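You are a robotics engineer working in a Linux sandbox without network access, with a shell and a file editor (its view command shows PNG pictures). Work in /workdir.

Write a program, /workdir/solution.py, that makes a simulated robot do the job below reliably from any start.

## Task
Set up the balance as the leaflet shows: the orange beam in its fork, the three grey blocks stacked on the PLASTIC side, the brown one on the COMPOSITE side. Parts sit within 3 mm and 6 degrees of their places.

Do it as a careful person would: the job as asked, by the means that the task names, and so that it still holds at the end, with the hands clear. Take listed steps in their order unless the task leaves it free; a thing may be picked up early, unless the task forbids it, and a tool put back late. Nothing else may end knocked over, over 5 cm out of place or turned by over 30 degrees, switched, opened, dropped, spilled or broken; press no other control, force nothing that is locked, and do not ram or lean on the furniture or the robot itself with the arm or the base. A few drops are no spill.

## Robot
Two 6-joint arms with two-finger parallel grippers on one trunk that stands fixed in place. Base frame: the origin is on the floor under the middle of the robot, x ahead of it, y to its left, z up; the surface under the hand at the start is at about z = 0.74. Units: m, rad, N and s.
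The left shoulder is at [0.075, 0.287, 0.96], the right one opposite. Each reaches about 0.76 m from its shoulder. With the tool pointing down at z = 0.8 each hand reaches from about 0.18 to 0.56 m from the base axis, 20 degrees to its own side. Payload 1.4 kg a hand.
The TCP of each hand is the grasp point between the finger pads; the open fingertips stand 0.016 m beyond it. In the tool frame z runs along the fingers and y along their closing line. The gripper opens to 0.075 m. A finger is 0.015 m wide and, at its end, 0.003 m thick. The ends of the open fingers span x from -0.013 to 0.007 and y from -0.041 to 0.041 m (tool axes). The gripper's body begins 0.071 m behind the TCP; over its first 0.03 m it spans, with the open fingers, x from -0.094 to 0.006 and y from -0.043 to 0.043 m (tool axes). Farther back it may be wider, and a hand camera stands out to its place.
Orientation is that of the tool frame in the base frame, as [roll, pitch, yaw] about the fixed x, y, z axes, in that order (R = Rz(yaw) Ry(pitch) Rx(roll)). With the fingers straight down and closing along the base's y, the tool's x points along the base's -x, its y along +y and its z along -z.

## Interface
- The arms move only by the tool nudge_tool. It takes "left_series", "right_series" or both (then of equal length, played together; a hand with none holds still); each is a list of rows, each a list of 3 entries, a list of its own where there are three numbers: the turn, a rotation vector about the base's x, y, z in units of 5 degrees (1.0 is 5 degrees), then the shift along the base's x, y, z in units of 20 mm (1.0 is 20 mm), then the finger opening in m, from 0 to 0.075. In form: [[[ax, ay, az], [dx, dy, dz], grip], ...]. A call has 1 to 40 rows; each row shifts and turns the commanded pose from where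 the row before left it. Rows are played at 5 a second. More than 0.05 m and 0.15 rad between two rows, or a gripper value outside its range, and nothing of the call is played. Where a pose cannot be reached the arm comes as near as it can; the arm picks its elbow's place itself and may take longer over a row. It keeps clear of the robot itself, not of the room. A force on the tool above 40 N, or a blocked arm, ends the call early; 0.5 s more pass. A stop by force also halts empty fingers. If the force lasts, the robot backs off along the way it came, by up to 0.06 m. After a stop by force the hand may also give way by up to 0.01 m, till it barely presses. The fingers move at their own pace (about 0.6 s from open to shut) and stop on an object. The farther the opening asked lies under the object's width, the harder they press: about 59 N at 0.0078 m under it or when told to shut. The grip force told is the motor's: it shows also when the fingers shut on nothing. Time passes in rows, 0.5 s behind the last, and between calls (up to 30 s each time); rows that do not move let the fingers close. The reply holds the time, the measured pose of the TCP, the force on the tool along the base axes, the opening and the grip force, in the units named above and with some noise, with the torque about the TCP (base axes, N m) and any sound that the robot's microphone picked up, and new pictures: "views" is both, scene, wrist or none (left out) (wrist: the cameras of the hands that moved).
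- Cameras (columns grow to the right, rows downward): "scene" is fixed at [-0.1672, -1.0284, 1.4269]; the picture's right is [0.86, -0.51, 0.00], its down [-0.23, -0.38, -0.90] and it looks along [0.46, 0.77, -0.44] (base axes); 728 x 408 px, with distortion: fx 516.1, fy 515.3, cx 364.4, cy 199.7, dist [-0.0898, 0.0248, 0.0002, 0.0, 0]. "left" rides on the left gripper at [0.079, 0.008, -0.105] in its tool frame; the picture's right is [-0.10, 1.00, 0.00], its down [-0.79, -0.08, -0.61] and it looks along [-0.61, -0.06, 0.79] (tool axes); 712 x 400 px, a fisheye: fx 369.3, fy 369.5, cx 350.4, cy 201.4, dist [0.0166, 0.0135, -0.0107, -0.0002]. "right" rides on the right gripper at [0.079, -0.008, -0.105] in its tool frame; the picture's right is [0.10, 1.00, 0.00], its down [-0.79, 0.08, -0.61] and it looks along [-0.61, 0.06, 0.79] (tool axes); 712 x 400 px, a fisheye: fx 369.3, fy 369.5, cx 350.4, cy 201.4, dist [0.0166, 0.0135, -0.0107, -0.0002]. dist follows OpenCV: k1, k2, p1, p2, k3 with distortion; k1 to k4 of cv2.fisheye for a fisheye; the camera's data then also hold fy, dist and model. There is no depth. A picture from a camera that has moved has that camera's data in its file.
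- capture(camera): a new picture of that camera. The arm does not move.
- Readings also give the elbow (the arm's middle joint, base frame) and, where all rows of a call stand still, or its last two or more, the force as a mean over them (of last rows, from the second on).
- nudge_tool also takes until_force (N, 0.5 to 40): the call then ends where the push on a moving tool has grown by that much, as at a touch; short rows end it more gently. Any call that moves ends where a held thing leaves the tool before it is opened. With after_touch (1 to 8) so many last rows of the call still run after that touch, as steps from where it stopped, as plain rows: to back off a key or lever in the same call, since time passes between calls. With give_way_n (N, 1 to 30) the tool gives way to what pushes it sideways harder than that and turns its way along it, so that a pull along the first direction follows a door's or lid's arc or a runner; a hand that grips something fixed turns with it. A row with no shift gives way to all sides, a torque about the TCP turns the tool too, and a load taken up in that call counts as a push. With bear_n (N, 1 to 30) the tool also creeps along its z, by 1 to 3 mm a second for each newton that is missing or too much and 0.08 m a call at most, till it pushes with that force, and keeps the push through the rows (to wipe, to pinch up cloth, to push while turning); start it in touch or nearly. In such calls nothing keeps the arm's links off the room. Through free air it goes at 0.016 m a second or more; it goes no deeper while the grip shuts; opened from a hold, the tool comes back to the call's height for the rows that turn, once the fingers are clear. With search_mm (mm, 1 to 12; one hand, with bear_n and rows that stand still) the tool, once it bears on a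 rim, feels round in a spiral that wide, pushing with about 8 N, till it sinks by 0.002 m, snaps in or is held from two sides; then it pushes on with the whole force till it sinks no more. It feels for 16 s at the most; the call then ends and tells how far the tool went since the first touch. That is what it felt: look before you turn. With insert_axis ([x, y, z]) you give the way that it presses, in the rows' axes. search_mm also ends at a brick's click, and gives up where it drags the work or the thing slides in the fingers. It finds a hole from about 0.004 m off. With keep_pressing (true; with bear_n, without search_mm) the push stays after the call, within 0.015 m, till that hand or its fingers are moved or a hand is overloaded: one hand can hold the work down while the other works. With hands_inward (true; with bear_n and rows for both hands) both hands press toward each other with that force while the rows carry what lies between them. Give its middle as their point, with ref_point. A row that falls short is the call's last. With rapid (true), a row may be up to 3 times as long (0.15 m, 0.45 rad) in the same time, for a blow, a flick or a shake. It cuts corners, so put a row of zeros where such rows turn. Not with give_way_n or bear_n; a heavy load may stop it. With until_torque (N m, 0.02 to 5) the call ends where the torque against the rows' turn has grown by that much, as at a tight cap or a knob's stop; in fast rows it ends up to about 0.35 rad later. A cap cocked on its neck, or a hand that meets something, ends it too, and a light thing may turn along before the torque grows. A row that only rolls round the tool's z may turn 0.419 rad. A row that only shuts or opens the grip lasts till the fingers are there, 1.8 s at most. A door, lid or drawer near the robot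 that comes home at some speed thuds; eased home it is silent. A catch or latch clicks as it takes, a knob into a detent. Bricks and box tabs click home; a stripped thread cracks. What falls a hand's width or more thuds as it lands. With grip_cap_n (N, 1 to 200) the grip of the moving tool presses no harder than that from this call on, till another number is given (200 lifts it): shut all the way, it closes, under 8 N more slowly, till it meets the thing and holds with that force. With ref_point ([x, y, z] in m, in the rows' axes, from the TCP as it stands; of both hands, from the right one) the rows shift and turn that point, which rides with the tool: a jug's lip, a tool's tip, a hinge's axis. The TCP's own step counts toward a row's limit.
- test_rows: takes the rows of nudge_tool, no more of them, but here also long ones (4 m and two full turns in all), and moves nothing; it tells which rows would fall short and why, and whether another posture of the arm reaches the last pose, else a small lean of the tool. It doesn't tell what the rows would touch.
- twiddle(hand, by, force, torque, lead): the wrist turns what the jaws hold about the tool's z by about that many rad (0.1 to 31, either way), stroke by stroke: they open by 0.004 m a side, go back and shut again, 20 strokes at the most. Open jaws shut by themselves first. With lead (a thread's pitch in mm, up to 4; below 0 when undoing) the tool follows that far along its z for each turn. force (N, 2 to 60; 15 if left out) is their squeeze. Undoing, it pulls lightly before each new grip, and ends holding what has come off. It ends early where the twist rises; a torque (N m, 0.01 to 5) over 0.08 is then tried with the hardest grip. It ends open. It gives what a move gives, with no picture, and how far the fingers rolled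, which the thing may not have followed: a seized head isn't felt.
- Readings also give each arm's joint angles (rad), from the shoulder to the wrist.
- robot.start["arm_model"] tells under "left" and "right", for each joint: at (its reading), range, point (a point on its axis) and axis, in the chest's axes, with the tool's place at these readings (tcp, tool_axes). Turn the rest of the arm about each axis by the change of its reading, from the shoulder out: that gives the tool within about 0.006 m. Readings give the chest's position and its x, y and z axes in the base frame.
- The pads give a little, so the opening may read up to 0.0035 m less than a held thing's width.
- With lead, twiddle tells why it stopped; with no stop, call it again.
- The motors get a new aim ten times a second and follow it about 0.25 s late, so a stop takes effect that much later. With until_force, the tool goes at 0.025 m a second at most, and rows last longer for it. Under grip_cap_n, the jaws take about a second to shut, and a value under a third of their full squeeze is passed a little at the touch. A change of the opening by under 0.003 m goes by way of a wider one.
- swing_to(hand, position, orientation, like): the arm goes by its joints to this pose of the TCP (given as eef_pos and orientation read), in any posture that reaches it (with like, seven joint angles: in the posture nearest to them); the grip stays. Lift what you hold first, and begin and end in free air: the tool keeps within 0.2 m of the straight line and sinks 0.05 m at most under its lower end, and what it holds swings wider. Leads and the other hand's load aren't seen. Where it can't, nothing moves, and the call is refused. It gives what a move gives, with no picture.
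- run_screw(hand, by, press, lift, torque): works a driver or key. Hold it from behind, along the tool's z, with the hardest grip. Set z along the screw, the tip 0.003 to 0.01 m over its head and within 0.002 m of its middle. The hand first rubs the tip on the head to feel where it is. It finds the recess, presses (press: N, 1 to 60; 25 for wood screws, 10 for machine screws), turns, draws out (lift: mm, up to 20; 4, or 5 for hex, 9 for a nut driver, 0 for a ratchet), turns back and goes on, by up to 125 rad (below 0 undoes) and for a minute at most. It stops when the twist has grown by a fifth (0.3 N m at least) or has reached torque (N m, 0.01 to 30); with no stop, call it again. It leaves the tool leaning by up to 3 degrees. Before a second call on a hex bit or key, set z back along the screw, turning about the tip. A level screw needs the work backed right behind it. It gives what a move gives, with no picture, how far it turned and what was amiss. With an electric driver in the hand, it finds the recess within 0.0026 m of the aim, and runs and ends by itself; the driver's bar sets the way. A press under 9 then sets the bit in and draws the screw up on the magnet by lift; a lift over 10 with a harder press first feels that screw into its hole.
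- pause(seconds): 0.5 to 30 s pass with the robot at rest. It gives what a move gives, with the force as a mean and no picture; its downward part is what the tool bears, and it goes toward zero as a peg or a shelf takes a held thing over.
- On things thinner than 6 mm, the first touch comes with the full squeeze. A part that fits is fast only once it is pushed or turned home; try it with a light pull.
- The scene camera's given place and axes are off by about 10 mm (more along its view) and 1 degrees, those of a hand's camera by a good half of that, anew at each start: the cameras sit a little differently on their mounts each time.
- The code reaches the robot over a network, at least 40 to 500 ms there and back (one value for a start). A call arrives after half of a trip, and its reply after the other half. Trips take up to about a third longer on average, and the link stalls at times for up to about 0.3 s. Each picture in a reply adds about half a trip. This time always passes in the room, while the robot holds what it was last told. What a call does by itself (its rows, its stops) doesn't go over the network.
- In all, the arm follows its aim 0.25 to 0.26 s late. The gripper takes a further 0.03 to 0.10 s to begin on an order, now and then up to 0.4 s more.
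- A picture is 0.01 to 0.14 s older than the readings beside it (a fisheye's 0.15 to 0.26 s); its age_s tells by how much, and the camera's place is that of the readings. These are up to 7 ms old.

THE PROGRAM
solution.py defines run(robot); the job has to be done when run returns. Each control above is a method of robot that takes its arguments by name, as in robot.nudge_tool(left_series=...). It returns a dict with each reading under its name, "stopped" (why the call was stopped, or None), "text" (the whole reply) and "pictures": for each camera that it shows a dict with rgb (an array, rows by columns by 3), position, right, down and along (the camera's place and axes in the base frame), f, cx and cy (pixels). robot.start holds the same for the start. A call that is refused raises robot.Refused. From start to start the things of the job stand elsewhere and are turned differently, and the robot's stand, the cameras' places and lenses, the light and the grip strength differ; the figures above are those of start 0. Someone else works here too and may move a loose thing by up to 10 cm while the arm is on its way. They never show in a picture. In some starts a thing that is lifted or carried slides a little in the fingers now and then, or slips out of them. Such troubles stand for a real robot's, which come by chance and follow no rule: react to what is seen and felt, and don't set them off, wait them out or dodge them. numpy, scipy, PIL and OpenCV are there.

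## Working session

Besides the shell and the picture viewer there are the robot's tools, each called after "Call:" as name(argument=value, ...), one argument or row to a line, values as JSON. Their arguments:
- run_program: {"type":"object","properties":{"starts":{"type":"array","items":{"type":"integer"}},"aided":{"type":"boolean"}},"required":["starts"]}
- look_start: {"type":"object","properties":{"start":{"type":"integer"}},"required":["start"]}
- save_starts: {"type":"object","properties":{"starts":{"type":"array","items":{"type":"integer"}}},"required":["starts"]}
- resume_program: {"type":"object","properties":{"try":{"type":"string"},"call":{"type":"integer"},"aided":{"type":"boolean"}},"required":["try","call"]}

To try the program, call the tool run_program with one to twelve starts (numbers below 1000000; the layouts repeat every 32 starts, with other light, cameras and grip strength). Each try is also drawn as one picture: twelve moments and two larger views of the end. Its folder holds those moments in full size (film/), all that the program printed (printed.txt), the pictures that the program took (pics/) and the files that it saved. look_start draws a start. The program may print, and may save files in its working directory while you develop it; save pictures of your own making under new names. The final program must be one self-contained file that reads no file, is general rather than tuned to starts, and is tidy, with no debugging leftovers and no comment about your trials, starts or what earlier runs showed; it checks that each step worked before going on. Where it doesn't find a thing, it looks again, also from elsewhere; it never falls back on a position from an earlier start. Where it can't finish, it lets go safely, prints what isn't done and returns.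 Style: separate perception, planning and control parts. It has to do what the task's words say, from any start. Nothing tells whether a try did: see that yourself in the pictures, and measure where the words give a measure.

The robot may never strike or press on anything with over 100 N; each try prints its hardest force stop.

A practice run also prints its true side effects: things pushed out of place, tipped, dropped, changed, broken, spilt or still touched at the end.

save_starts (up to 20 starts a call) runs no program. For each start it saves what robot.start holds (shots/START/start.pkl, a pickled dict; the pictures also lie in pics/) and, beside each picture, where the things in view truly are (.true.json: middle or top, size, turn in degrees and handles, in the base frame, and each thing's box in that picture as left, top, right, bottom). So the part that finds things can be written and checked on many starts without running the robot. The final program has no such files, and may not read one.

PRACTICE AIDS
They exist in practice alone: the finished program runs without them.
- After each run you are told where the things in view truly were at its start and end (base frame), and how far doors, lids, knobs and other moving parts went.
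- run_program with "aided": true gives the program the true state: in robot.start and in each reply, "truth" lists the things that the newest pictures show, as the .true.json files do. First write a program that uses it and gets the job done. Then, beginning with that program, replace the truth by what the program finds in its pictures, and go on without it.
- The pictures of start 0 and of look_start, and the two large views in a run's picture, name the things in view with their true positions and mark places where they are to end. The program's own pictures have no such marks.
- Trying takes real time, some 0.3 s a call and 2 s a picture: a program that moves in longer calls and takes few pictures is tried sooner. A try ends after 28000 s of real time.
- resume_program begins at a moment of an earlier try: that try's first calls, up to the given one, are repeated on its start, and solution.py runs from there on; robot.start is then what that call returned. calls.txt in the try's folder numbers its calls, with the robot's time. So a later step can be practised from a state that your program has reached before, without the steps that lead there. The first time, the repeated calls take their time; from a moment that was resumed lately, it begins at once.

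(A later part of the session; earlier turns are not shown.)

```bash
cd /workdir; cat src/a_geometry.py src/b_shapes.py src/c_camera.py
```

```text
"""Sets up the balance: the beam in its fork, the brown block on the COMPOSITE tray, three grey ones on the PLASTIC tray."""
import collections
import contextlib
import functools
import itertools

import cv2
import numpy as np
from scipy.linalg import block_diag
from scipy.spatial import ConvexHull
from scipy.spatial.transform import Rotation

# ======================================================================================================================
# Geometry. Poses are 4 x 4 matrices in metres; shapes are written down in millimetres.
# ======================================================================================================================

MM = 1e-3
DEG = np.pi / 180
UPRIGHT = (0, 0)


def turn(vector):
    return cv2.Rodrigues(np.asarray(vector, float))[0]


def turn_vector(matrix):
    return Rotation.from_matrix(matrix[:3, :3]).as_rotvec()


def pose(position=(0, 0, 0), rotation=None):
    result = np.eye(4)
    result[:3, 3] = position
    if rotation is not None:
        result[:3, :3] = rotation
    return result


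def raised(p, height):
    return shifted(p, (0, 0, height))


def flat_pose(x, y, z, yaw):
    return pose((x, y, z), turn((0, 0, yaw)))


def inverse(p):
    return pose(-p[:3, :3].T @ p[:3, 3], p[:3, :3].T)


def apply(p, points):
    """The points (rows) moved by one pose, or by each of many."""
    return points @ np.swapaxes(p[..., :3, :3], -1, -2) + p[..., None, :3, 3]


def shifted(p, offset):
    return pose(p[:3, 3] + offset, p[:3, :3])


def stepped(p, step):
    """The pose shifted and turned along its own axes."""
    return p @ pose(step[:3], turn(step[3:]))


def twist_between(start, end):
    """The inverse of stepped."""
    change = inverse(start) @ end
    return np.r_[change[:3, 3], turn_vector(change)]


def blend(start, end, share):
    return stepped(start, share * twist_between(start, end))


def yaw_of(p):
    return np.arctan2(p[1, 0], p[0, 0])


def distance(a, b):
    return np.linalg.norm(a[:3, 3] - b[:3, 3])


def within(body, goal, tolerance):
    return (np.abs(twist_between(goal, body.pose)) < tolerance).all()


def unit(vectors):
    return vectors / (np.linalg.norm(vectors, axis=-1, keepdims=True) + 1e-12)


def wrapped(angles):
    return (angles + np.pi) % (2 * np.pi) - np.pi


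def tool_pose(position, heading=0.0, lean=0.0):
    """The fingers point down, then lean toward the heading; the camera trails behind them."""
    return pose(position, turn((0, 0, heading)) @ turn((0, -lean, 0)) @ np.diag([-1.0, 1.0, -1.0]))


def carried_over(covariance, frame):
    """A pose's covariance as it is for another frame that rides along with it."""
    slopes = np.array([twist_between(frame, stepped(np.eye(4), 1e-5 * step) @ frame) for step in np.eye(6)]).T / 1e-5
    return slopes @ covariance @ slopes.T


def twist(shift_mm, turn_deg=0):
    return np.r_[np.broadcast_to(shift_mm, 3) * MM, np.broadcast_to(turn_deg, 3) * DEG]


def spread(shift_mm, turn_deg):
    """The covariance of a pose, from its standard deviations along and about its own axes."""
    return np.diag(twist(shift_mm, turn_deg) ** 2)


class Solid:
    """A convex solid between two polygons. `look` tells how its edges show in a picture, None if they are not used."""

    def __init__(self, lower, upper, look, rounding=0.0):
        n = len(lower)
        self.look, self.rounding = look, rounding * MM
        self.corners = np.vstack([lower, upper]) * MM
        faces = [[i, (i + 1) % n, (i + 1) % n + n, i + n] for i in range(n)] + [list(range(n)), list(range(n, 2 * n))]
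        normals, offsets = [], []
        for face in faces:
            ring = self.corners[face]
            normal = unit(np.cross(ring, np.roll(ring, 1, 0)).sum(0))
            normal *= np.sign(normal @ (ring.mean(0) - self.corners.mean(0)))
            normals.append(normal)
            offsets.append(normal @ ring.mean(0))
        self.normals, self.offsets = np.array(normals), np.array(offsets)
        self.edges = [edge for i in range(n) for j in [(i + 1) % n]
                      for edge in ((i, j, i, n), (i + n, j + n, i, n + 1), (j, j + n, i, j))]

    def gap(self, points):
        """How far the points lie outside (below zero: inside)."""
        return (points @ self.normals.T - self.offsets).max(1)

    def hides(self, eye, points, margin):
        """Whether the solid, grown by the margin, cuts the lines from the eye to the points."""
        rate = (points - eye) @ self.normals.T
        share = (self.offsets + margin - self.normals @ eye) / np.where(rate == 0, 1e-12, rate)
        return np.where(rate < 0, share, 0).max(1) < np.minimum(np.where(rate < 0, 1, share).min(1), 1)


def prism(polygon, axis, low, high, look=None, rounding=0.0):
    return Solid(*(np.insert(np.array(polygon, float), axis, level, 1) for level in (low, high)), look, rounding)


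def rectangle(xs, ys):
    return [(xs[0], ys[0]), (xs[1], ys[0]), (xs[1], ys[1]), (xs[0], ys[1])]


def box(xs, ys, zs, look=None, rounding=0.0):
    return prism(rectangle(xs, ys), 2, *zs, look, rounding)


def circle(x, y, radius):
    return [(x + radius * np.cos(a), y + radius * np.sin(a)) for a in np.arange(10) * np.pi / 5]


class Shape:
    """Solids, with points spaced along the outer edges of their union."""

    def __init__(self, solids, spacing=2.5):
        self.solids = solids
        rows = []
        for solid in solids:
            for i, j, a, b in solid.edges:
                span = solid.corners[j] - solid.corners[i]
                count = max(1, int(np.linalg.norm(span) / MM / spacing))
                rows += [(solid.corners[i] + span * (k + 0.5) / count, unit(span), solid.normals[a], solid.normals[b],
                          solid.look or "", solid.rounding) for k in range(count)]
        points, along, face_a, face_b, look, rounding = (np.array(column) for column in zip(*rows))
        outer = np.all([self.gap(points + 0.1 * MM * way) > 0
                        for way in (face_a + face_b, face_a - face_b, face_b - face_a)], 0)
        self.points, self.along, self.face_a, self.face_b, self.look, self.rounding = (
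            column[outer] for column in (points, along, face_a, face_b, look, rounding))
        self.corners = np.vstack([solid.corners for solid in solids])
        self.low, self.high = self.corners.min(0), self.corners.max(0)
        self.probes = np.vstack([self.corners, self.points[::3], *(solid.corners.mean(0) for solid in solids)])

    def on_table(self, x, y, yaw, stance=UPRIGHT):
        """The pose at which the shape touches the table in this stance: a roll and a pitch in degrees."""
        leaning = Rotation.from_euler("xy", stance, degrees=True).as_matrix()
        return flat_pose(x, y, TABLE - (self.corners @ leaning[2]).min(), yaw) @ pose(rotation=leaning)

    def gap(self, points):
        return np.min([solid.gap(points) for solid in self.solids], 0)

    def clearance(self, other, poses, enough=0.03):
        """The least gap to another shape over its poses in this shape's frame, counted up to `enough`."""
        least = enough
        for fixed, moved, frames in ((self, other, poses), (other, self, np.linalg.inv(poses))):
            points = apply(frames, moved.probes).reshape(-1, 3)
            near = ((points > fixed.low - enough) & (points < fixed.high + enough)).all(1)
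            least = fixed.gap(points[near]).min(initial=least)
        return least

    def hides(self, eye, points, margin, look=None):
        hidden = np.zeros(len(points), bool)
        for solid in self.solids:
            if look in (None, solid.look):
                hidden |= solid.hides(eye, points, margin)
        return hidden


class Body:
    """A shape at a pose that is given in its parent's frame, or with no parent in the room's."""

    def __init__(self, shape, local, parent=None, name=""):
        self.shape, self.local, self.parent, self.name = shape, local, parent, name
        self.lost = False  # a picture has shown that it is no longer there

    @property
    def pose(self):
        return self.parent.pose @ self.local if self.parent else self.local

    @property
    def lineage(self):
        return [self] + (self.parent.lineage if self.parent else [])

    def attach(self, parent):
        self.local, self.parent = inverse(parent.pose) @ self.pose if parent else self.pose, parent


# ======================================================================================================================
# The shapes of the parts and of a hand
# ======================================================================================================================

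TABLE = 0.74                          # height of the table top
BLOCK_SIZE = np.array([90, 45, 20])
TRAY_ARM = 125                        # from the beam's pin to the middle of a tray
TRAY_FLOOR, TRAY_RIM = -68, -61       # heights from the pin's axis
TRAY_PLAY = 1.2                       # of a block to either side, between a tray's walls
SEAT_HEIGHT = 98                      # of the seated pin's axis over the table
FULL_TILT = 4                         # degrees, of the beam when a tray rests on its bumper
FULL_OPENING = 75 * MM


def block_shape():
    return Shape([box(*np.outer(BLOCK_SIZE, (-0.5, 0.5)), "plain", 2)])


def beam_shape():
    """x runs along the beam and y along its pin; the origin is the middle of the pin."""
    solids = [box((-86.5, 86.5), (-5, 5), (-11, 11), "orange", 1.2), prism(circle(0, 0, 4), 1, -21, 21)]
    for end in (1, -1):
        solids += [box((end * 74.5, end * 86.5), (-5, 5), (TRAY_FLOOR, -11), "orange", 1.2),
                   box((end * 74.5, end * 98.5), (-12, 12), (-72, TRAY_FLOOR), "orange", 0.7),
                   box((end * 98.5, end * 151.5), (-49, 49), (-72, TRAY_RIM), "orange", 0.8)]
    return Shape(solids)


def stand_shape():
    """x runs from PLASTIC to COMPOSITE and the labels lie at -y; the origin is on the table under the fork."""
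    solids = [box((-160, 160), (-55, 55), (3.4, 11), "dark", 2.1), box((-160, 160), (-55, 55), (0, 3.5))]
    for side in (1, -1):
        solids += [prism([(-26, 11), (26, 11), (14, 94), (-14, 94)], 1, side * 8, side * 16, "plain", 0.45),
                   prism(circle(side * TRAY_ARM, 0, 8.1), 2, 11, 16.3, "dark"),
                   box((side * 33, side * 95), (-51, -35), (11.15, 11.35), "white")]
        solids += [prism([(way * x, z) for x, z in ((4.4, 94), (14, 94), (14, 112), (9.2, 112), (4.4, 101.5))],
                         1, side * 8, side * 16, "plain", 0.45) for way in (1, -1)]
    return Shape(solids)


def leaflet_shape():
    """A card that leans back toward +y; the origin is the middle of its lower edge."""
    return Shape([prism([(0, 0), (153, 264.5), (154, 264), (1, 0)], 0, -210, 210, "page")], spacing=8)


@functools.lru_cache(16)
def hand_shape(opening_mm):
    """The gripper in its tool frame, with the fingers so far apart."""
    sections = [(16, -3.5, 5.5, 0, 3), (-9.75, -28.6, 4.9, 0.7, 7.9), (-35, -55.1, 5.1, 3.3, 18.2), (-52, -65, 5.6, 0, 24.6)]
    solids = [box((-85, 6), (-43, 43), (-90, -69))]
    for side in (1, -1):
        rings = [[(x, side * (opening_mm / 2 + y), z) for x, y in rectangle((front, back), (inner, outer))]
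                 for z, front, back, inner, outer in sections]
        solids += [Solid(lower, upper, "dark") for lower, upper in zip(rings, rings[1:])]
        solids.append(box((-94, 7), (side * opening_mm / 2, side * (opening_mm / 2 + 25)), (-69, -52)))
    return Shape(solids)


FINGERTIP = np.array([5.5, 0, 16]) * MM  # the corner that is lowest when the tool leans
WRIST = Shape([box((-86, -2), (-42, 42), (-280, -90)), box((-2, 72), (-20, 20), (-135, -100)),
               box((72, 118), (-30, 30), (-140, -90))], spacing=5)  # with the camera and its bracket
BLOCK, BEAM, STAND, LEAFLET = block_shape(), beam_shape(), stand_shape(), leaflet_shape()
WEIGHTS = {"beam": 1.2, "brown": 0.6, "grey": 0.2}  # N
CENTRES = {BEAM: np.array([[0, 0, -45 * MM]]), BLOCK: np.zeros((1, 3))}  # of mass


# ======================================================================================================================
# Perception: fitting the known shapes to the edges in a hand camera's picture
# ======================================================================================================================

NEUTRAL = 160  # the level to which the table's colour is brought in all three channels


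class View:
    """A fisheye picture with its lens model, taken by a camera that is a Body fixed to a hand."""

    def __init__(self, picture, camera):
        self.camera = camera
        self.focal = np.array([picture["f"], picture["fy"]])
        self.centre = np.array([picture["cx"], picture["cy"]])
        self.lens = np.array(picture["dist"])
        self.rgb = cv2.GaussianBlur(picture["rgb"].astype(np.float32), (0, 0), 0.7)
        self.size = np.array(self.rgb.shape[1::-1])
        sample = self.rgb[::4, ::4].reshape(-1, 3) + 1
        bright = sample[sample[:, 1] >= 0.6 * np.percentile(sample[:, 1], 90)]
        blueness = bright[:, 2] / bright[:, 0]
        self.rgb *= NEUTRAL / np.median(bright[blueness >= np.percentile(blueness, 60)], 0)
        spots = np.random.default_rng(0).uniform(0, self.size, (500, 2))
        grain = self.rises(spots, np.tile((1.0, 0.0), (500, 1)), np.full(500, "plain"), 2)[1]
        self.faintest = max(0.7, 3.5 * np.percentile(grain, 35))

    def project(self, points):
        """The pixels of points in the camera's frame."""
        radius = np.hypot(points[..., 0], points[..., 1]) + 1e-12
        angle = np.arctan2(radius, points[..., 2])
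        square = np.minimum(angle ** 2, 2.0)
        bent = angle * (1 + square * np.polyval(self.lens[::-1], square))
        return points[..., :2] * (bent / radius)[..., None] * self.focal + self.centre

    def frame_of(self, body):
        return inverse(self.camera.pose) @ body.pose

    def contains(self, pixels, border=4):
        return ((pixels > border) & (pixels < self.size - 1 - border)).all(-1)

    def colours(self, pixels):
        pixels = pixels.astype(np.float32)
        return cv2.remap(self.rgb, pixels[..., 0], pixels[..., 1], cv2.INTER_LINEAR, borderMode=cv2.BORDER_REPLICATE)

    def rises(self, pixels, normals, looks, reach):
        """Offsets (px) along each outward normal, how much the picture there looks like such an edge, and its contrast."""
        offsets = np.arange(-reach - 1, reach + 1.01, 0.5)
        line = pixels[:, None] + offsets[None, :, None] * normals[:, None]
        profile = np.mean([self.colours(line + k * normals[:, None, ::-1] * (-1, 1)) for k in (-3, -1.5, 0, 1.5, 3)], 0)
        red, green, blue = np.moveaxis(profile, 2, 0)
        channels = np.array([profile.mean(2), red - blue, (red - green) / (red + green + 20)])
        shade, warmth, orange = (channels[..., 3:] - channels[..., :-3]) / 1.5
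        rise = np.hypot(shade, 1.5 * warmth)
        by_look = {"orange": rise * (orange < -0.008), "dark": shade, "white": -shade, "page": warmth - shade}
        rise = np.select([looks[:, None] == look for look in by_look], list(by_look.values()), rise)
        return (offsets[3:] + offsets[:-3]) / 2, rise, shade / (channels[0, :, 3:] + channels[0, :, :-3] + 1)

    def edges(self, pixels, normals, looks, reach):
        """The offsets (px) of the strongest edges along each normal, and how much each counts."""
        offsets, rise, contrast = self.rises(pixels, normals, looks, reach)
        middle = rise[:, 1:-1]
        peaks = middle * ((middle > rise[:, :-2]) & (middle >= rise[:, 2:]) & (middle > self.faintest))
        best = np.argsort(-peaks, 1)[:, :2 + reach // 5]
        before, top, after = (np.take_along_axis(rise, best + k, 1) for k in range(3))
        found = offsets[best + 1] + 0.25 * np.clip((before - after) / np.minimum(before - 2 * top + after, -1e-6), -1, 1)
        found += np.take_along_axis(contrast, best + 1, 1)  # a blurred edge shows shifted toward its dark side
        return found, np.sqrt(np.clip(np.take_along_axis(peaks, best, 1) / 8, 0, 1))

    def unhidden(self, body, points, bodies):
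        """Which of these points on the body lie in the picture with nothing before them."""
        shown = self.contains(self.project(apply(self.frame_of(body), points)))
        for other in bodies:
            if other is not body and shown.any():
                margin = 1.0 * MM if self.camera.parent in other.lineage else -0.2 * MM
                shown[shown] = ~other.shape.hides(inverse(self.frame_of(other))[:3, 3],
                                                  apply(inverse(other.pose) @ body.pose, points[shown]), margin)
        return shown


def visible_edges(view, body, bodies):
    """The body's edge points that the picture should show: their numbers, places, pixels and outward directions, and how
    vague (m) each is; a rounded edge between two faces may show anywhere on its rounding."""
    shape, at = body.shape, view.frame_of(body)
    eye = inverse(at)[:3, 3]
    sight = unit(eye - shape.points)
    facing = np.array([(sight * shape.face_a).sum(1), (sight * shape.face_b).sum(1)])
    outline = facing.min(0) < 0
    crease = (facing.min(0) > 0.12) & (shape.look == "plain")
    index = np.flatnonzero((shape.look != "") & (facing.max(0) > 0) & (outline | crease)
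                           & (np.abs((sight * shape.along).sum(1)) < 0.97))
    index = index[view.unhidden(body, shape.points[index], bodies)]
    index = index[~shape.hides(eye, shape.points[index], -0.1 * MM)]
    points = shape.points[index]
    outward = unit(np.cross(shape.along[index], sight[index]))
    diagonal = (shape.face_a + shape.face_b)[index]
    outward *= np.sign((outward * diagonal).sum(1))[:, None]
    against_itself = shape.hides(eye, eye + 3 * (points + 1.0 * MM * outward - eye), 0, look="orange")
    points = points + shape.rounding[index, None] * (np.where(outline[index, None], outward, unit(diagonal)) - diagonal)
    index, points, outward = index[~against_itself], points[~against_itself], outward[~against_itself]
    vagueness = 0.15 * MM + 0.4 * shape.rounding[index] * crease[index]
    pixels = view.project(apply(at, points))
    tangent = unit(view.project(apply(at, points + 0.1 * MM * shape.along[index])) - pixels)
    normal = tangent[:, ::-1] * (-1, 1)
    normal *= np.sign((normal * (view.project(apply(at, points + 0.1 * MM * outward)) - pixels)).sum(1))[:, None]
    return index, points, pixels, normal, vagueness


class Fit:
    """Moves the bodies that have a prior (a local pose and its covariance) till the targets' edges lie on the picture's.

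    With `guesses`, it first tries that many random draws from the priors and goes on from the best.
    seen: how many edge points of each target are in view; match: the share of them that lie on an edge of the picture.
    """

    SEARCH, REFINE = (24, (6, 6, 4, 4, 2.5, 2.5, 1.5, 1.5, 1, 1)), (4, (1.5, 1, 0.7, 0.7))  # reach and tolerances (px)

    def __init__(self, view, targets, bodies, priors, guesses=0):
        self.view, self.targets, self.bodies, self.priors = view, targets, bodies, priors
        self.slots = {body: slice(6 * k, 6 * k + 6) for k, body in enumerate(priors)}
        self.stiffness = block_diag(*[np.linalg.inv(covariance) for _, covariance in priors.values()])
        if guesses:
            self._round(*self.SEARCH, guesses)
        for _ in range(2):
            self._round(*self.REFINE, 0)
        self.poses = {body: body.local for body in priors}

    def _linearised(self, body, reach):
        """For each edge point: its shift (px) by each free pose, how vague it is (px), and the edges found near it."""
        view = self.view
        index, points, pixels, normals, vagueness = visible_edges(view, body, self.bodies)
        placed = apply(view.frame_of(body), points)
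        pull = np.stack([((view.project(placed + 1e-5 * axis) - pixels) * normals).sum(1) / 1e-5 for axis in np.eye(3)], 1)
        slopes = np.zeros((len(points), len(self.stiffness)))
        for node, slot in self.slots.items():
            frame = view.frame_of(node)
            own = pull @ frame[:3, :3]
            sign = (node in body.lineage) - (node in view.camera.lineage)
            slopes[:, slot] = sign * np.c_[own, np.cross(apply(inverse(frame), placed), own)]
        edges = view.edges(pixels, normals, body.shape.look[index], reach) if len(points) else np.zeros((2, 0, 2 + reach // 5))
        return slopes, vagueness * np.linalg.norm(pull, axis=1), *edges

    def _round(self, reach, tolerances, guesses):
        parts = [self._linearised(body, reach) for body in self.targets]
        slopes, vagueness, found, weights = (np.concatenate(column) for column in zip(*parts))
        squares = np.einsum("ni,nj->nij", slopes, slopes).reshape(len(slopes), self.stiffness.size)
        strayed = np.concatenate([twist_between(mean, body.local) for body, (mean, _) in self.priors.items()])
        draws = np.random.default_rng(0).multivariate_normal(-strayed, np.linalg.inv(self.stiffness), guesses)
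        steps = np.vstack([0 * strayed, draws])
        finest = np.where(np.arange(len(steps)) % 2, 9, 2)[:, None]
        for tolerance in tolerances:
            scale = np.hypot(np.minimum(tolerance, finest), vagueness)
            miss = np.float32(found - (steps @ slopes.T)[..., None])
            near = np.float32(weights) * np.exp(np.float32(-0.5 / scale ** 2)[..., None] * miss ** 2)
            trust = 1 / (near.sum(2) + 0.3) / scale ** 2
            hessian = self.stiffness + ((trust * near.sum(2)) @ squares).reshape(-1, *self.stiffness.shape)
            gradient = (trust * (near * miss).sum(2)) @ slopes - (steps + strayed) @ self.stiffness
            steps = steps + np.linalg.solve(hessian, gradient[..., None])[..., 0]
        merits = np.sqrt(near.max(2)).sum(1) - np.einsum("ki,ij,kj->k", steps + strayed, self.stiffness, steps + strayed)
        best = merits.argmax()
        for body, slot in self.slots.items():
            body.local = stepped(body.local, steps[best, slot])
        self.covariance = {body: np.linalg.inv(hessian[best])[slot, slot] for body, slot in self.slots.items()}
        hits = ((weights > 0) & (np.abs(miss[best]) < 0.8 + 2 * vagueness[:, None])).any(1)
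        self.seen = {body: len(part[0]) for body, part in zip(self.targets, parts)}
        self.match = {body: part.sum() / max(len(part), 1)
                      for body, part in zip(self.targets, np.split(hits, np.cumsum(list(self.seen.values()))))}
        self.merit = hits.sum() - 0.4 * len(hits)


def set_poses(poses):
    for body, local in poses.items():
        body.local = local
```

```bash
cd /workdir; cat src/d_search.py src/e_arm.py; awk 'length>130{print FILENAME":"FNR": "length}' src/*.py; awk 'length>120' src/*.py | wc -l; python -m pyflakes --version; cat dev/hook.py
```

```text
# ======================================================================================================================
# Perception: searching a picture for things that lie on the table
# ======================================================================================================================

def patch(xs, ys):
    """Points (m) that fill a rectangle or a line given in mm."""
    xs, ys = (np.linspace(a, b, int(abs(b - a)) + 1) for a, b in (xs, ys))
    return np.stack(np.meshgrid(xs, ys), -1).reshape(-1, 2) * MM


def mirrored(*patches):
    return np.vstack([points * (x, y) for points in patches for x in (1, -1) for y in (1, -1)])


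# What each thing shows when seen from above: (cue, height over the table in mm, points, weight).
MARKS = {
    BLOCK: [("edge along x", 20, mirrored(patch((0, 40), (22.5, 22.5))), 0.5),
            ("edge along y", 20, mirrored(patch((45, 45), (0, 18))), 0.5),
            ("edge", 20, mirrored(patch((0, 36), (0, 14))), -0.7)],
    BEAM: [("orange", 8, mirrored(patch((102, 148), (0, 45))), 0.7),
           ("orange", 76, mirrored(patch((0, 80), (0, 4))), 0.3),
           ("orange", 8, mirrored(patch((160, 170), (0, 60)), patch((100, 160), (58, 68))), -0.4)],
    STAND: [("navy", 10, mirrored(patch((0, 155), (0, 50))), 1.0),
            ("navy", 10, mirrored(patch((0, 190), (65, 85)), patch((170, 190), (0, 65))), -0.7)],
    LEAFLET: [("edge along x", 0, patch((-205, 205), (0, 0)), 1.0)]
    + [mark for height in (40, 90, 140, 190) for y in [0.58 * height] for mark in (
        ("pale", height, np.vstack([patch((x * 196, x * 208), (y, y)) for x in (-1, 1)]), 0.15),
        ("pale", height, np.vstack([patch((x * 212, x * 224), (y, y)) for x in (-1, 1)]), -0.15),
        ("pale", height, patch((-200, 200), (y, y)), 0.15), ("edge", height, patch((-200, 200), (y - 10, y + 10)), 0.3))],
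}

# How a thing may come to rest after a fall: its roll and pitch (degrees), and the height (mm) of its lowest corner.
STANCES = {
    BLOCK: [(0, 0, lift) for lift in (11, 22, 33, 50, 70, 90)] + [(0, pitch, 0) for pitch in (10, 22, 38, 60, 90)]
    + [(roll, 0, 0) for roll in (22, 45, 68, 90)] + [(roll, 18, 0) for roll in (-45, -22, 22, 45, 90)]
    + [(roll, pitch, lift) for roll, pitch in ((0, 22), (30, 0), (90, 0)) for lift in (11, 30)],
    BEAM: [(0, 0, lift) for lift in (0, 12, 24, 40)] + [(roll, 0, 0) for roll in (15, 35, 113)] + [(15, 0, 12), (0, 12, 0), (0, 24, 0)],
}


class TopView:
    """The picture as it would lie on level planes over the table, without what the known bodies hide."""

    CELL = 2.5 * MM
    XS, YS = np.arange(0.15, 0.98, CELL), np.arange(-0.8, 0.85, CELL)

    def __init__(self, view, bodies, outlined=()):
        """Of the outlined bodies only the edges are left out, as something may lie before them."""
        self.view = view
        self.free = np.ones(view.rgb.shape[:2], np.float32)
        for body in bodies:
            for solid in body.shape.solids:
                dense = np.vstack([np.linspace(solid.corners[i], solid.corners[j], 6) for i, j, _, _ in solid.edges])
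                placed = apply(view.frame_of(body), dense)
                if (placed[:, 2] > 0).any():
                    hull = cv2.convexHull(view.project(placed[placed[:, 2] > 0]).astype(np.int32))
                    cv2.fillConvexPoly(self.free, hull, 0)
        self.free = cv2.erode(self.free, np.ones((7, 7)))
        for body in outlined:
            for pixel in visible_edges(view, body, outlined)[2]:
                cv2.circle(self.free, np.round(pixel).astype(int), 2, 0, -1)
        self.layer = functools.cache(self._layer)

    def grid(self, height):
        return np.stack(np.meshgrid(self.XS, self.YS, [TABLE + height * MM], indexing="ij"), -1)[:, :, 0]

    def _layer(self, height):
        pixels = self.view.project(apply(inverse(self.view.camera.pose), self.grid(height))).astype(np.float32)
        valid = cv2.erode(cv2.remap(self.free, pixels, None, cv2.INTER_NEAREST), np.ones((3, 3)))
        rgb = self.view.colours(pixels) + 5
        shade = np.log(rgb.mean(2))
        return rgb, valid, [cv2.Sobel(shade, -1, 1 - axis, axis, scale=1 / 8) for axis in (1, 0)]

    def bare_table(self):
        """The points of the table's plane that show its colour."""
        rgb, valid, _ = self.layer(0)
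        shade = np.log(rgb / NEUTRAL)
        return self.grid(0)[(valid > 0) & (np.abs(shade).max(2) < 0.35) & (np.ptp(shade, axis=2) < 0.13)]

    def cue(self, name, height, yaw):
        rgb, valid, (slope_x, slope_y) = self.layer(height)
        red, green, blue = np.moveaxis(rgb, 2, 0)
        if name == "orange":
            return valid * np.clip(((red - green) / (red + green) - 0.2) / 0.1, -0.3, 1)
        if name == "navy":
            return valid * np.clip(np.minimum(blue / red - 1.1, 0.6 - green / NEUTRAL) / 0.12, -0.3, 1)
        if name == "pale":
            return valid * np.clip(np.minimum(1.25 - red / blue, green / NEUTRAL - 0.5) / 0.25, -1, 1)
        if name == "edge":
            return valid * np.clip(np.hypot(slope_x, slope_y) / 0.03 - 0.3, 0, 1)
        across = yaw + (np.pi / 2 if name == "edge along x" else 0)
        slope = np.abs(slope_x * np.float32(np.cos(across)) + slope_y * np.float32(np.sin(across)))
        return valid * cv2.dilate(np.clip((slope - 0.5 * np.hypot(slope_x, slope_y)) / 0.012, 0, 1), np.ones((2, 2)))

    def candidates(self, shape, yaws, count, least=0.35):
        """The poses on the table at which the shape's marks fit best."""
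        scores = []
        for yaw in yaws:
            score = 0
            for name, height, points, weight in MARKS[shape]:
                cells = np.round(points @ turn((0, 0, yaw))[:2, :2].T / self.CELL).astype(int)
                half = np.abs(cells).max()
                kernel = np.zeros((2 * half + 1, 2 * half + 1), np.float32)
                np.add.at(kernel, tuple((cells + half).T), weight / len(points))
                score = score + cv2.filter2D(self.cue(name, height, yaw), -1, kernel, borderType=cv2.BORDER_CONSTANT)
            scores.append(score)
        best, found = np.max(scores, 0), []
        while len(found) < count and best.max() > least:
            i, j = np.unravel_index(best.argmax(), best.shape)
            found.append(shape.on_table(self.XS[i], self.YS[j], yaws[np.argmax([score[i, j] for score in scores])]))
            cv2.circle(best, (int(j), int(i)), 6, -1, -1)
        return found

    def fallen_candidates(self, shape, area):
        """For each of the shape's stances, the pose over the area (a mask of cells) at which its upper side fits best."""
        margin, (rows, columns) = 70, np.nonzero(area)
        cue = functools.cache(lambda *which: np.pad(self.cue(*which), margin))
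        found = []
        for roll, pitch, lift in STANCES[shape] if area.any() else []:
            stance = pose((0, 0, lift * MM)) @ shape.on_table(0, 0, 0, (roll, pitch))
            upper = np.flatnonzero(np.maximum(shape.face_a @ stance[2, :3], shape.face_b @ stance[2, :3]) > 0.65)
            upper = upper[np.linspace(0, len(upper) - 1, 36).astype(int)]
            rim = shape.points[upper]
            marks = ([("edge along x", rim, 1), ("edge", (rim + rim.mean(0))[::3] / 2, -2)] if shape is BLOCK
                     else [("orange", rim - 2 * MM * (shape.face_a + shape.face_b)[upper], 1)])
            options = []
            for yaw in np.arange(0, 360 if roll % 90 or pitch % 90 or shape is BEAM else 180, 8) * DEG:
                place = flat_pose(0, 0, 0, yaw) @ stance
                ways = shape.along[upper] @ place[:3, :3].T
                angles = np.round(np.arctan2(ways[:, 1], ways[:, 0]) / (22.5 * DEG)) % 8 * 22.5 * DEG
                score = np.zeros((np.ptp(rows) + 1, np.ptp(columns) + 1), np.float32)
                for name, points, weight in marks:
                    for (x, y, z), angle in zip(apply(place, points), angles * (name == "edge along x")):
                        i, j = margin + rows.min() + round(x / self.CELL), margin + columns.min() + round(y / self.CELL)
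                        layer = cue(name, 6 * round((z - TABLE) / (6 * MM)), angle)
                        cv2.scaleAdd(layer[i:i + score.shape[0], j:j + score.shape[1]], weight / len(rim), score, score)
                scores = score[rows - rows.min(), columns - columns.min()]
                best = scores.argmax()
                options.append((scores[best], shifted(place, (self.XS[rows[best]], self.YS[columns[best]], 0))))
            found.append(max(options, key=lambda option: option[0]))
        return [place for score, place in found if score > 0.35]


def block_colour(view, block, bodies):
    """"grey" or "brown" by the block's best shown upper face, None where that is not plainly one of them."""
    eye = inverse(view.frame_of(block))[:3, 3]
    axis = np.argmax(np.abs(eye) / BLOCK_SIZE * (np.sign(eye) * block.pose[2, :3] > 0.4))
    points = np.insert(mirrored(patch((0, 35), (0, 35)))[::53] / (50 * MM), axis, np.sign(eye[axis]), 1) * BLOCK.high
    points = points[view.unhidden(block, points, bodies)]
    if len(points) < 20:
        return None
    colours = view.colours(view.project(apply(view.frame_of(block), points))[None])[0]
    red, green, blue = np.median(colours, 0)
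    if np.percentile(np.abs(colours[:, 1] - green), 85) > 0.16 * green or green < 0.2 * NEUTRAL:
        return None
    if abs(red - blue) < 0.11 * (red + blue):
        return "grey"
    return "brown" if 0.08 < (red - green) / (red + green) < 0.22 and 0.72 < (red - green) / (green - blue + 1) < 2 else None


# ======================================================================================================================
# Kinematics: where the joints put the tool, and where it truly is
# ======================================================================================================================

JOINTS = [0, 1, 3, 4, 5, 6]  # the entries of a reading that belong to real joints


class Arm:
    """The kinematics of one arm. Its methods take many postures or poses at once."""

    def __init__(self, start, side):
        model = start["arm_model"][side]
        chest = pose(start["chest position"], np.array(start["chest axes"]).T)
        self.rest, self.range = np.array(model["at"])[JOINTS], np.array(model["range"])[JOINTS]
        self.points = apply(chest, np.array(model["point"])[JOINTS])
        self.axes = unit(np.array(model["axis"])[JOINTS] @ chest[:3, :3].T)
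        self.tool = chest @ pose(model["tcp"], Rotation.from_matrix(np.array(model["tool_axes"]).T).as_matrix())
        wrist = self.points[5] + self.axes[5] * (self.axes[5] @ (self.points[4] - self.points[5]))
        self.wrist = apply(inverse(self.tool), wrist)[0]
        links = np.diff([*self.points[:4], wrist], axis=0)
        self.links = np.linalg.norm(np.cross(links, self.axes[1]), axis=1)
        self.links[0] = np.hypot(*links[0, :2])
        self.rest_angles = self._angles(self.tool[None])[0]
        nudged = self._angles(self.chain(self.rest + 0.01 * np.eye(6))[0])
        self.angles_per_joint = np.round(wrapped(nudged - self.rest_angles) / 0.01)

    def chain(self, joints):
        """The tool's poses, and the points and axes of the joints."""
        frames = np.tile(np.eye(4), (len(joints), 1, 1))
        points, axes = [], []
        for point, axis, angle in zip(self.points, self.axes, (joints - self.rest).T):
            points.append(frames[:, :3, :3] @ point + frames[:, :3, 3])
            axes.append(frames[:, :3, :3] @ axis)
            step = np.tile(np.eye(4), (len(joints), 1, 1))
            step[:, :3, :3] = Rotation.from_rotvec(np.outer(angle, axis)).as_matrix()
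            step[:, :3, 3] = point - step[:, :3, :3] @ point
            frames = frames @ step
        return frames @ self.tool, np.stack(points, 1), np.stack(axes, 1)

    def _angles(self, tools):
        """The arm's heading, the angles of its three links in their plane, and the tool's swing and roll."""
        wrist = tools[:, :3, :3] @ self.wrist + tools[:, :3, 3] - (*self.points[0, :2], self.points[1, 2])
        outward = unit(wrist * (1, 1, 0))
        across = np.cross((0, 0, 1), outward)
        fingers = tools[:, :3, 2]
        last = np.angle((fingers * outward).sum(1) + 1j * fingers[:, 2])
        shoulder, upper, fore, short = self.links
        span = (wrist * outward).sum(1) - shoulder + 1j * wrist[:, 2] - short * np.exp(1j * last)
        cosine = (upper ** 2 + np.abs(span) ** 2 - fore ** 2) / (2 * upper * np.abs(span))
        first = np.angle(span) + np.arccos(np.clip(cosine, -1, 1))
        second = np.angle(span - upper * np.exp(1j * first))
        swing = np.arcsin(np.clip((fingers * across).sum(1), -1, 1))
        roll = np.arctan2((tools[:, :3, 0] * across).sum(1), (tools[:, :3, 1] * across).sum(1))
        return np.c_[np.arctan2(outward[:, 1], outward[:, 0]), first, second - first, last - second, swing, roll]

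    def solve(self, tools):
        """The joints for the poses; where one is too far away, the arm is stretched toward it."""
        return self.rest + wrapped(self._angles(np.asarray(tools)) - self.rest_angles) @ np.linalg.inv(self.angles_per_joint)

    def room(self, joints):
        """How far (rad) each posture is from a joint's limit or a straight elbow; below zero it is out of reach."""
        bend = -(self.rest_angles + (joints - self.rest) @ self.angles_per_joint)[:, 2]
        return np.c_[joints - self.range[:, 0], self.range[:, 1] - joints, bend - 0.35].min(1)

    def load(self, joints):
        """The torque (N m) that the arm's own weight puts on each joint."""
        tools, points, axes = self.chain(joints)
        weights = ((1, points[:, 1:3].mean(1), 13), (2, points[:, 2:4].mean(1), 10), (3, points[:, 4], 4),
                   (5, apply(tools, np.array([[-0.04, 0, -0.1]]))[:, 0], 7))
        return sum((np.cross(centres[:, None] - points, (0, 0, -newtons)) * axes).sum(2) * (np.arange(6) <= last_joint)
                   for last_joint, centres, newtons in weights)


class Calibration:
    """What the pictures have taught about the difference between an arm's reading and its tool's true pose."""

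    # The likely sizes of the errors: joint offsets, the joints' give under load, the tool's mounting, the arm's place.
    SIZES = np.r_[np.array([3, 2, 2, 2, 2, 2]) * DEG, 0, 0.003, 0.003, 0.01, 0.01, 0.01, twist(3, 1.5), 0.03, 0.03]
    UNEXPLAINED = spread(1.5, 0.35)

    def __init__(self, arm):
        self.arm = arm
        self.errors, self.covariance = np.zeros(len(self.SIZES)), np.diag(self.SIZES ** 2)
        self.remainder = np.zeros(6)  # what the errors left unexplained in the last picture
        self.begun = False

    def _strayed(self, reading, errors):
        joints = self.arm.solve([reading])
        tools = self.arm.chain(joints + errors[:, :6] + errors[:, 6:12] * self.arm.load(joints))[0]
        return [shifted(stepped(tool, error[12:18]), (*error[18:], 0)) for tool, error in zip(tools, errors)]

    def tool(self, reading):
        return stepped(self._strayed(reading, self.errors[None])[0], self.remainder)

    def joints(self, tools):
        """The joint readings at which the tool truly has these poses."""
        mounting = stepped(stepped(np.eye(4), self.errors[12:18]), self.remainder)
        joints = self.arm.solve(pose((*-self.errors[18:], 0)) @ np.asarray(tools) @ inverse(mounting))
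        return joints - self.errors[:6] - self.errors[6:12] * self.arm.load(joints)

    def readings(self, tools):
        return self.arm.chain(self.joints(tools))[0]

    def room(self, tools):
        return self.arm.room(self.joints(tools))

    def _linearised(self, reading):
        tool, *nudged = self._strayed(reading, self.errors + 1e-5 * np.eye(len(self.errors) + 1, len(self.errors), -1))
        slopes = np.array([twist_between(tool, other) for other in nudged]).T / 1e-5
        return tool, slopes, slopes @ self.covariance @ slopes.T + self.UNEXPLAINED

    def prior(self, reading):
        tool, _, covariance = self._linearised(reading)
        return tool, covariance

    def learn(self, reading, seen, seen_covariance):
        """Takes in the tool's pose as a fit that began with the prior has found it."""
        tool, slopes, covariance = self._linearised(reading)
        gain = self.covariance @ slopes.T @ np.linalg.inv(covariance)
        self.errors = self.errors + gain @ twist_between(tool, seen)
        self.covariance = self.covariance - gain @ (covariance - seen_covariance) @ gain.T
        self.remainder = twist_between(self._strayed(reading, self.errors[None])[0], seen)
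        self.begun = True
src/d_search.py:39: 136
src/f_scene.py:172: 136
src/g_plan.py:113: 136
src/g_plan.py:116: 136
src/g_plan.py:181: 136
src/g_plan.py:201: 133
src/g_plan.py:279: 134
src/i_job.py:133: 136
59


# ---------------------------------------------------------------- DEV HOOK
import pickle, traceback, time
np.set_printoptions(precision=1, suppress=True, linewidth=250)
DEV = dict(log=open("log.txt", "w"), n=0, obs=[], truth=None, t=0.0, job=None, calls=[])
def _md(t): return np.r_[t[:3] * 1e3, np.degrees(t[3:])]
def _log(*a): print(f"{DEV['n']:4d} {DEV['t']:6.1f}", *a, file=DEV["log"], flush=True)
_print = print
def print(*a, **k):
    if "file" not in k:
        _log("PRINT", *a); DEV["setbacks"] = DEV.get("setbacks", 0) + 1
        import sys
        if sys.exc_info()[0] not in (None, Setback): _log(traceback.format_exc())
        if DEV["setbacks"] > 22: raise _Abort("too many setbacks")
    _print(*a, **k)
class _Abort(BaseException): pass
class _Robot:
    def __init__(s, robot): s.robot = robot; s.start = robot.start; s.Refused = robot.Refused
    def __getattr__(s, name):
        def call(**k):
            if DEV["n"] > 620: raise _Abort("too many calls")
            r = (DEV.get(name) or (lambda robot, **k: getattr(robot, name)(**k)))(s.robot, **k); DEV["n"] += 1; DEV["t"] = r.get("time_s", DEV["t"])
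            if name == "capture": DEV["truth"] = r.pop("truth", None); DEV["pic"] = {a: b for a, b in r["pictures"][k["camera"]].items() if a != "rgb"}
            else:
                DEV["calls"].append((DEV["n"], k, {a: b for a, b in r.items() if a not in ("pictures", "truth")}))
                extra = [l for l in r["text"].split("\n") if not l.startswith(("left_", "right_", "time_s", "chest")) and "joints allow" not in l and "stops so far" not in l]
                if r["stopped"] or extra: _log("  REPLY", r["stopped"], extra)
            return r
        return call
def _state(job):
    things = job.scene.things; tools = [h.tool for h in job.hands]
    return dict(things=[(t.name, t.local.copy(), None if t.parent is None else (tools + things).index(t.parent) if t.parent in tools + things else None, t.lost) for t in things],
                hands=[dict(tool=h.tool.local.copy(), width=h.width, cam=h.camera.local.copy(), mount=h.mount, reading=h.reading, aim=h.aim, grip=h.grip,
                            cal=(h.calibration.errors.copy(), h.calibration.covariance.copy(), h.calibration.remainder.copy(), h.calibration.begun)) for h in job.hands],
                ground=None if job.scene.ground is None else (job.scene.ground.frame, job.scene.ground.box.copy()))
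_MATCH = {}
_fit = Fit.__init__
def _fit_logged(s, *a, **k):
    _fit(s, *a, **k); _MATCH.update({b: (s.match[b], s.seen[b]) for b in s.match})
Fit.__init__ = _fit_logged
_observe = Scene.observe
def _observe_logged(s, hand, *a, **k):
    job = DEV["job"]; before = _state(job); pred = hand.tool.local; t0 = time.process_time(); _MATCH.clear()
    seen = _observe(s, hand, *a, **k)
    DEV["obs"].append(dict(n=DEV["n"], side=hand.side, before=before, after=_state(job), truth=DEV["truth"], pic=DEV["pic"], seen=[s.things.index(t) for t in seen if t in s.things]))
    _log(f"  look {hand.side[0]}", _md(twist_between(pred, hand.tool.local)), " ".join(f"{t.name[:2]}{'' if t in seen else '?'}{'LOST' if t.lost else 'ASKEW' if is_askew(t) else ''}:{_MATCH[t][0]:.2f}/{_MATCH[t][1]}" for t in s.things if t in _MATCH), f"{time.process_time() - t0:.1f}s", _rel(job, hand, seen))
    return seen
def _rel(job, hand, seen):
    beam, load, out = job.scene.one("beam"), job.scene.load_of(hand), ""
    if beam in seen and beam.parent and beam.parent.name == "stand":
        out += f"| beam {_md(twist_between(seat(), beam.local))}"
        if load in seen and len(job.placed) < 5:
            t = Body(load.shape, inverse(beam.pose) @ load.pose); m = misfit(t, STEPS[len(job.placed)])
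            if np.abs(m[:3]).max() < 0.04: out += f" load {_md(m)}"
    if load in seen: out += f" inhand {_md(twist_between(job.pick.grasp.tool, inverse(load.local)))}"
    return out
Scene.observe = _observe_logged
def _trace(cls, name, after=None):
    f = getattr(cls, name, None)
    if f is None: return
    def g(s, *a, **k):
        if after is None: _log(name, *[getattr(x, "words", None) or getattr(x, "side", None) or getattr(x, "name", "") for x in a])
        t0 = time.process_time(); r = f(s, *a, **k)
        if after: _log(name, after(s, r, *a, **k), f"{time.process_time() - t0:.1f}s")
        return r
    setattr(cls, name, g)
for _n in ("fetch", "deliver", "take", "recover", "put_down", "wind_up", "release", "search", "put_in_tray", "put_on_stack"): _trace(Job, _n)
def _misfits(job): return " ".join(f"{t.name[:2]}{min((_md(misfit(t, st)) for st in STEPS if st.name == t.name), key=lambda m: np.abs(m[:3]).sum())}" for t in sorted(job.on_balance(), key=lambda t: (t.name, t.local[2, 3])) if t.parent.name in ("stand", "beam"))
_trace(Job, "inspect")
_trace(Job, "review", lambda s, r, *a, **k: f"{len(s.placed)} placed {_misfits(s)}")
_trace(Job, "align", lambda s, r, hand, body, goal, *a, **k: f"{r} {_md(twist_between(goal(), body.pose))}")
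_trace(Hand, "move", lambda s, r, body, goals, *a, **k: f"      {_md(twist_between(goals[-1], body.pose))} aim-read {(s.aim - s.reading)[:3, 3] * 1e3}")
for _n in ("shut", "let_go"): _trace(Hand, _n, lambda s, r, *a: f"{s.width * 1e3:.1f}")
_trace(Planner, "choose_pick", lambda s, r, *a, **k: r and f"{r.hand.side} {r.thing.name} at {r.thing.pose[:3, 3] * 1e3} grasp {[g is r.grasp for g in GRASPS[r.thing.shape]].index(True)} turned {np.degrees(yaw_of(r.turned)):.0f}")
_trace(Planner, "waiting_place", lambda s, r, *a, **k: None if r is None else f"{r[:3, 3] * 1e3} {np.degrees(yaw_of(r)):.0f}")
_trace(Planner, "route", lambda s, r, *a, **k: r and f"{r[0][0][:3, 3] * 1e3} {r[1][0][:3, 3] * 1e3} {r[1][-1][:3, 3] * 1e3} -> {a[1][:3, 3] * 1e3}")
_init = Job.__init__
def _init_logged(s, robot): _init(s, robot); DEV["job"] = s
Job.__init__ = _init_logged
_run = run
def run(robot):
    try: _run(_Robot(robot))
    except (Exception, _Abort):
        _log(traceback.format_exc()); _print(traceback.format_exc()[-400:])
    job = DEV["job"]
    _log("END", len(job.placed), _misfits(job))
    _print("calls", DEV["n"], "time", DEV["t"], "placed", len(job.placed))
    pickle.dump(dict(obs=DEV["obs"], calls=DEV["calls"], start={k: v for k, v in robot.start.items()}), open("dev.pkl", "wb"))
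python3.13: No module named pyflakes
```

```bash
cd /workdir; cp -r src bak/src_10; awk 'length>120{print FILENAME":"FNR":"$0}' src/*.py | sed 's/src\/\(.\)[a-z_]*.py/\1/'
```

```text
a:1:"""Sets up the balance: the beam in its fork, the brown block on the COMPOSITE tray, three grey ones on the PLASTIC tray."""
b:51:    sections = [(16, -3.5, 5.5, 0, 3), (-9.75, -28.6, 4.9, 0.7, 7.9), (-35, -55.1, 5.1, 3.3, 18.2), (-52, -65, 5.6, 0, 24.6)]
c:47:        """Offsets (px) along each outward normal, how much the picture there looks like such an edge, and its contrast."""
c:66:        found = offsets[best + 1] + 0.25 * np.clip((before - after) / np.minimum(before - 2 * top + after, -1e-6), -1, 1)
c:82:    """The body's edge points that the picture should show: their numbers, places, pixels and outward directions, and how
c:110:    """Moves the bodies that have a prior (a local pose and its covariance) till the targets' edges lie on the picture's.
c:133:        pull = np.stack([((view.project(placed + 1e-5 * axis) - pixels) * normals).sum(1) / 1e-5 for axis in np.eye(3)], 1)
c:140:        edges = view.edges(pixels, normals, body.shape.look[index], reach) if len(points) else np.zeros((2, 0, 2 + reach // 5))
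c:159:        merits = np.sqrt(near.max(2)).sum(1) - np.einsum("ki,ij,kj->k", steps + strayed, self.stiffness, steps + strayed)
d:31:        ("pale", height, patch((-200, 200), (y, y)), 0.15), ("edge", height, patch((-200, 200), (y - 10, y + 10)), 0.3))],
d:39:    BEAM: [(0, 0, lift) for lift in (0, 12, 24, 40)] + [(roll, 0, 0) for roll in (15, 35, 113)] + [(15, 0, 12), (0, 12, 0), (0, 24, 0)],
d:117:        """For each of the shape's stances, the pose over the area (a mask of cells) at which its upper side fits best."""
d:160:    return "brown" if 0.08 < (red - green) / (red + green) < 0.22 and 0.72 < (red - green) / (green - blue + 1) < 2 else None
e:60:        return self.rest + wrapped(self._angles(np.asarray(tools)) - self.rest_angles) @ np.linalg.inv(self.angles_per_joint)
f:89:        """How far the points lie inside the left, near, right and far side; these may be moved out to take in more points."""
f:90:        corners = self.bounds if widened_to is None else np.vstack([self.bounds, apply(inverse(self.frame), widened_to)[:, :2]])
f:96:    """The things found so far. Each one's parent is what bears it: the stand, the beam, a hand, or None for the table."""
f:142:        """Takes a picture with this hand's camera; returns the things that it confirms. A survey looks at all there is."""
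f:148:        if stand not in seen and share_shown(view, stand, self.present + [hand.tool]) > 0.6 and self._find_stand(view, hand):
f:172:                priors = {hand.tool: hand.calibration.prior(hand.reading), found: (found.local, spread((12, 12, 0.1), (0.05, 0.05, 6)))}
f:195:                   if thing.shape is not LEAFLET and not self.covered(thing) and share_shown(view, thing, bodies) > 0.15]
f:237:        for name, yaws, count in (("leaflet", np.arange(-110, -69, 4) * DEG, 6), ("beam", ALL_YAWS, 2), ("grey", ALL_YAWS, 10)):
f:253:            area = (self.ground.insets(cells).min(2) > 0.01) & (np.linalg.norm(cells - view.camera.pose[:3, 3], axis=2) < 0.45)
f:257:                    fit = Fit(view, [thing], self.present + [hand.tool, thing], {thing: (thing.local, spread(7, tilt))}, 80)
g:10:STEPS += [Step("grey", "beam", tray_place(-1, level), f"grey block {level + 1} on the PLASTIC tray") for level in range(3)]
g:20:    return min((twist_between(step.place, thing.local @ half) for half in (np.eye(4), HALF_TURN)), key=lambda t: abs(t[5]))
g:35:    return max(np.linalg.norm(error[:3]), distance(thing.parent.local @ thing.local, seat(tilt) @ step.place)) < 2.2 * MM
g:50:    return stepped(place @ corner, twist((-inset, -inset * outward, height), (-FULL_TILT * outward, 4.5, 0))) @ inverse(corner)
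g:71:    """Closes along the thing's z, with the grasp point at this x and y (mm) and the camera toward the thing's middle."""
g:95:SYMMETRIES = {BEAM: [np.eye(4), HALF_TURN], BLOCK: [np.eye(4), HALF_TURN, np.diag([1, -1, -1, 1]), np.diag([-1, 1, -1, 1])]}
g:113:        return np.r_[np.hypot(x, y), bearing, z, wrapped(heading - bearing), turn_vector(inverse(tool_pose((0, 0, 0), heading)) @ tool)]
g:116:        return stepped(tool_pose(centre + (radius * np.cos(bearing), radius * np.sin(bearing), z), bearing + heading), (0, 0, 0, *tilt))
g:177:        """The room that the joints have at the step's place, and that place in its bearer's frame, the better way round."""
g:181:            ways_in = [bearer.pose @ tipped(place, 2, 11), swung(bearer, FULL_TILT) @ tipped(place, 0, 0)] if goes_in_tray(step) else []
g:185:        return max(((room(place), place) for place in (step.place, step.place @ HALF_TURN)), key=lambda option: option[0])
g:194:        """Ranks the ways to do the step: those that have failed twice come last, those that stretch the arm before them."""
g:201:        bodies = [bearer, Body(SHAPES[step.name], step.place, bearer)] if step.bearer == "beam" else [Body(BEAM, step.place, bearer)]
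g:208:        spots = np.tile([thing.shape.on_table(0, 0, yaw, stance) for yaw in np.arange(0, 360, 10) * DEG], (len(grid), 1, 1, 1))
g:237:        """The ways to take the thing from where it is, best first. Only as a last resort may it swing against another."""
g:248:        """A way to take one of the things straight to the step's place, or else to the table; with no step, to the table."""
g:259:        """A free pose from which the camera shows the point as steeply as the arm can, swung so many degrees round it."""
g:264:                     if room > self.WORK_ROOMS[0] and self.hand_gap(hand, tool[None], FULL_OPENING) > self.WAY_GAP), None)
g:272:        return lost + sorted(points, key=lambda point: min((np.linalg.norm(point - other) for other in lost), default=0))
g:279:            if min(self.hand_gap(hand, tool[None], hand.width, load), self.gap(load.shape, (tool @ load.local)[None], load)) < 3 * MM:
g:303:        gates = [shifted(lifted, unit(way * (1, 1, 0)) * (retreat + more)) for more in (0, 0.02, 0.04, 0.06, 0.08, 0.11, 0.15)]
g:311:        """Three stretches of poses (out, across, in) on a low, free way to the goal, at least `hover` over it; else None."""
g:315:        ways = itertools.product((0, 0.015, 0.03, 0.05, 0.08, 0.12, 0.17, 0.22), (0, 0.04, 0.1, 0.18), *[(False, True)] * 2)
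h:18:    lengths = [np.hypot(distance(a, b), 0.2 * np.linalg.norm(turn_vector(inverse(a) @ b))) for a, b in zip(poses, poses[1:])]
h:95:        return pose(reply[self.side + "_eef_pos"], Rotation.from_euler("xyz", reply[self.side + "_orientation"]).as_matrix())
i:78:        """Has both hands look over the table from high up, till each has seen the stand and the leaflet's place is known."""
i:130:        """The things that lie askew, and the blocks on the balance that are not in their places; the uppermost first."""
i:133:        return sorted(things, key=lambda thing: (thing.shape is BEAM, thing.name == "brown" and not is_askew(thing), -thing.pose[2, 3]))
i:204:        self.travel(hand, raised((bearer.pose @ place if bearer else place) @ grasp.tool, LIFT[thing.shape]), hover=0.015)
i:223:        """Dips the block's far, outer corner into the tray, slides it home and levels it. The tray goes down with it."""
i:225:        if not self.align(hand, block, lambda: beam.pose @ over_rim, twist((1.3, 1.3, 2), (1.2, 1.2, 0.8)), [block, beam], 5):
i:233:            self.align(hand, block, lambda: swung(beam, FULL_TILT) @ home, twist((1.2, 1.2, 1.6), 1.5), [block, beam], 2)
i:248:        """Brings the block just over the one under it. The last one then goes down with the stack till the beam is level."""
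i:252:        return all(self.align(hand, block, lambda: swung(beam, tilt, centring=0.5) @ raised(place, height * MM), tolerance,
i:267:        """Lets go of what the hand holds without the camera's help: over free table if it gets there, and as low as can be."""
```

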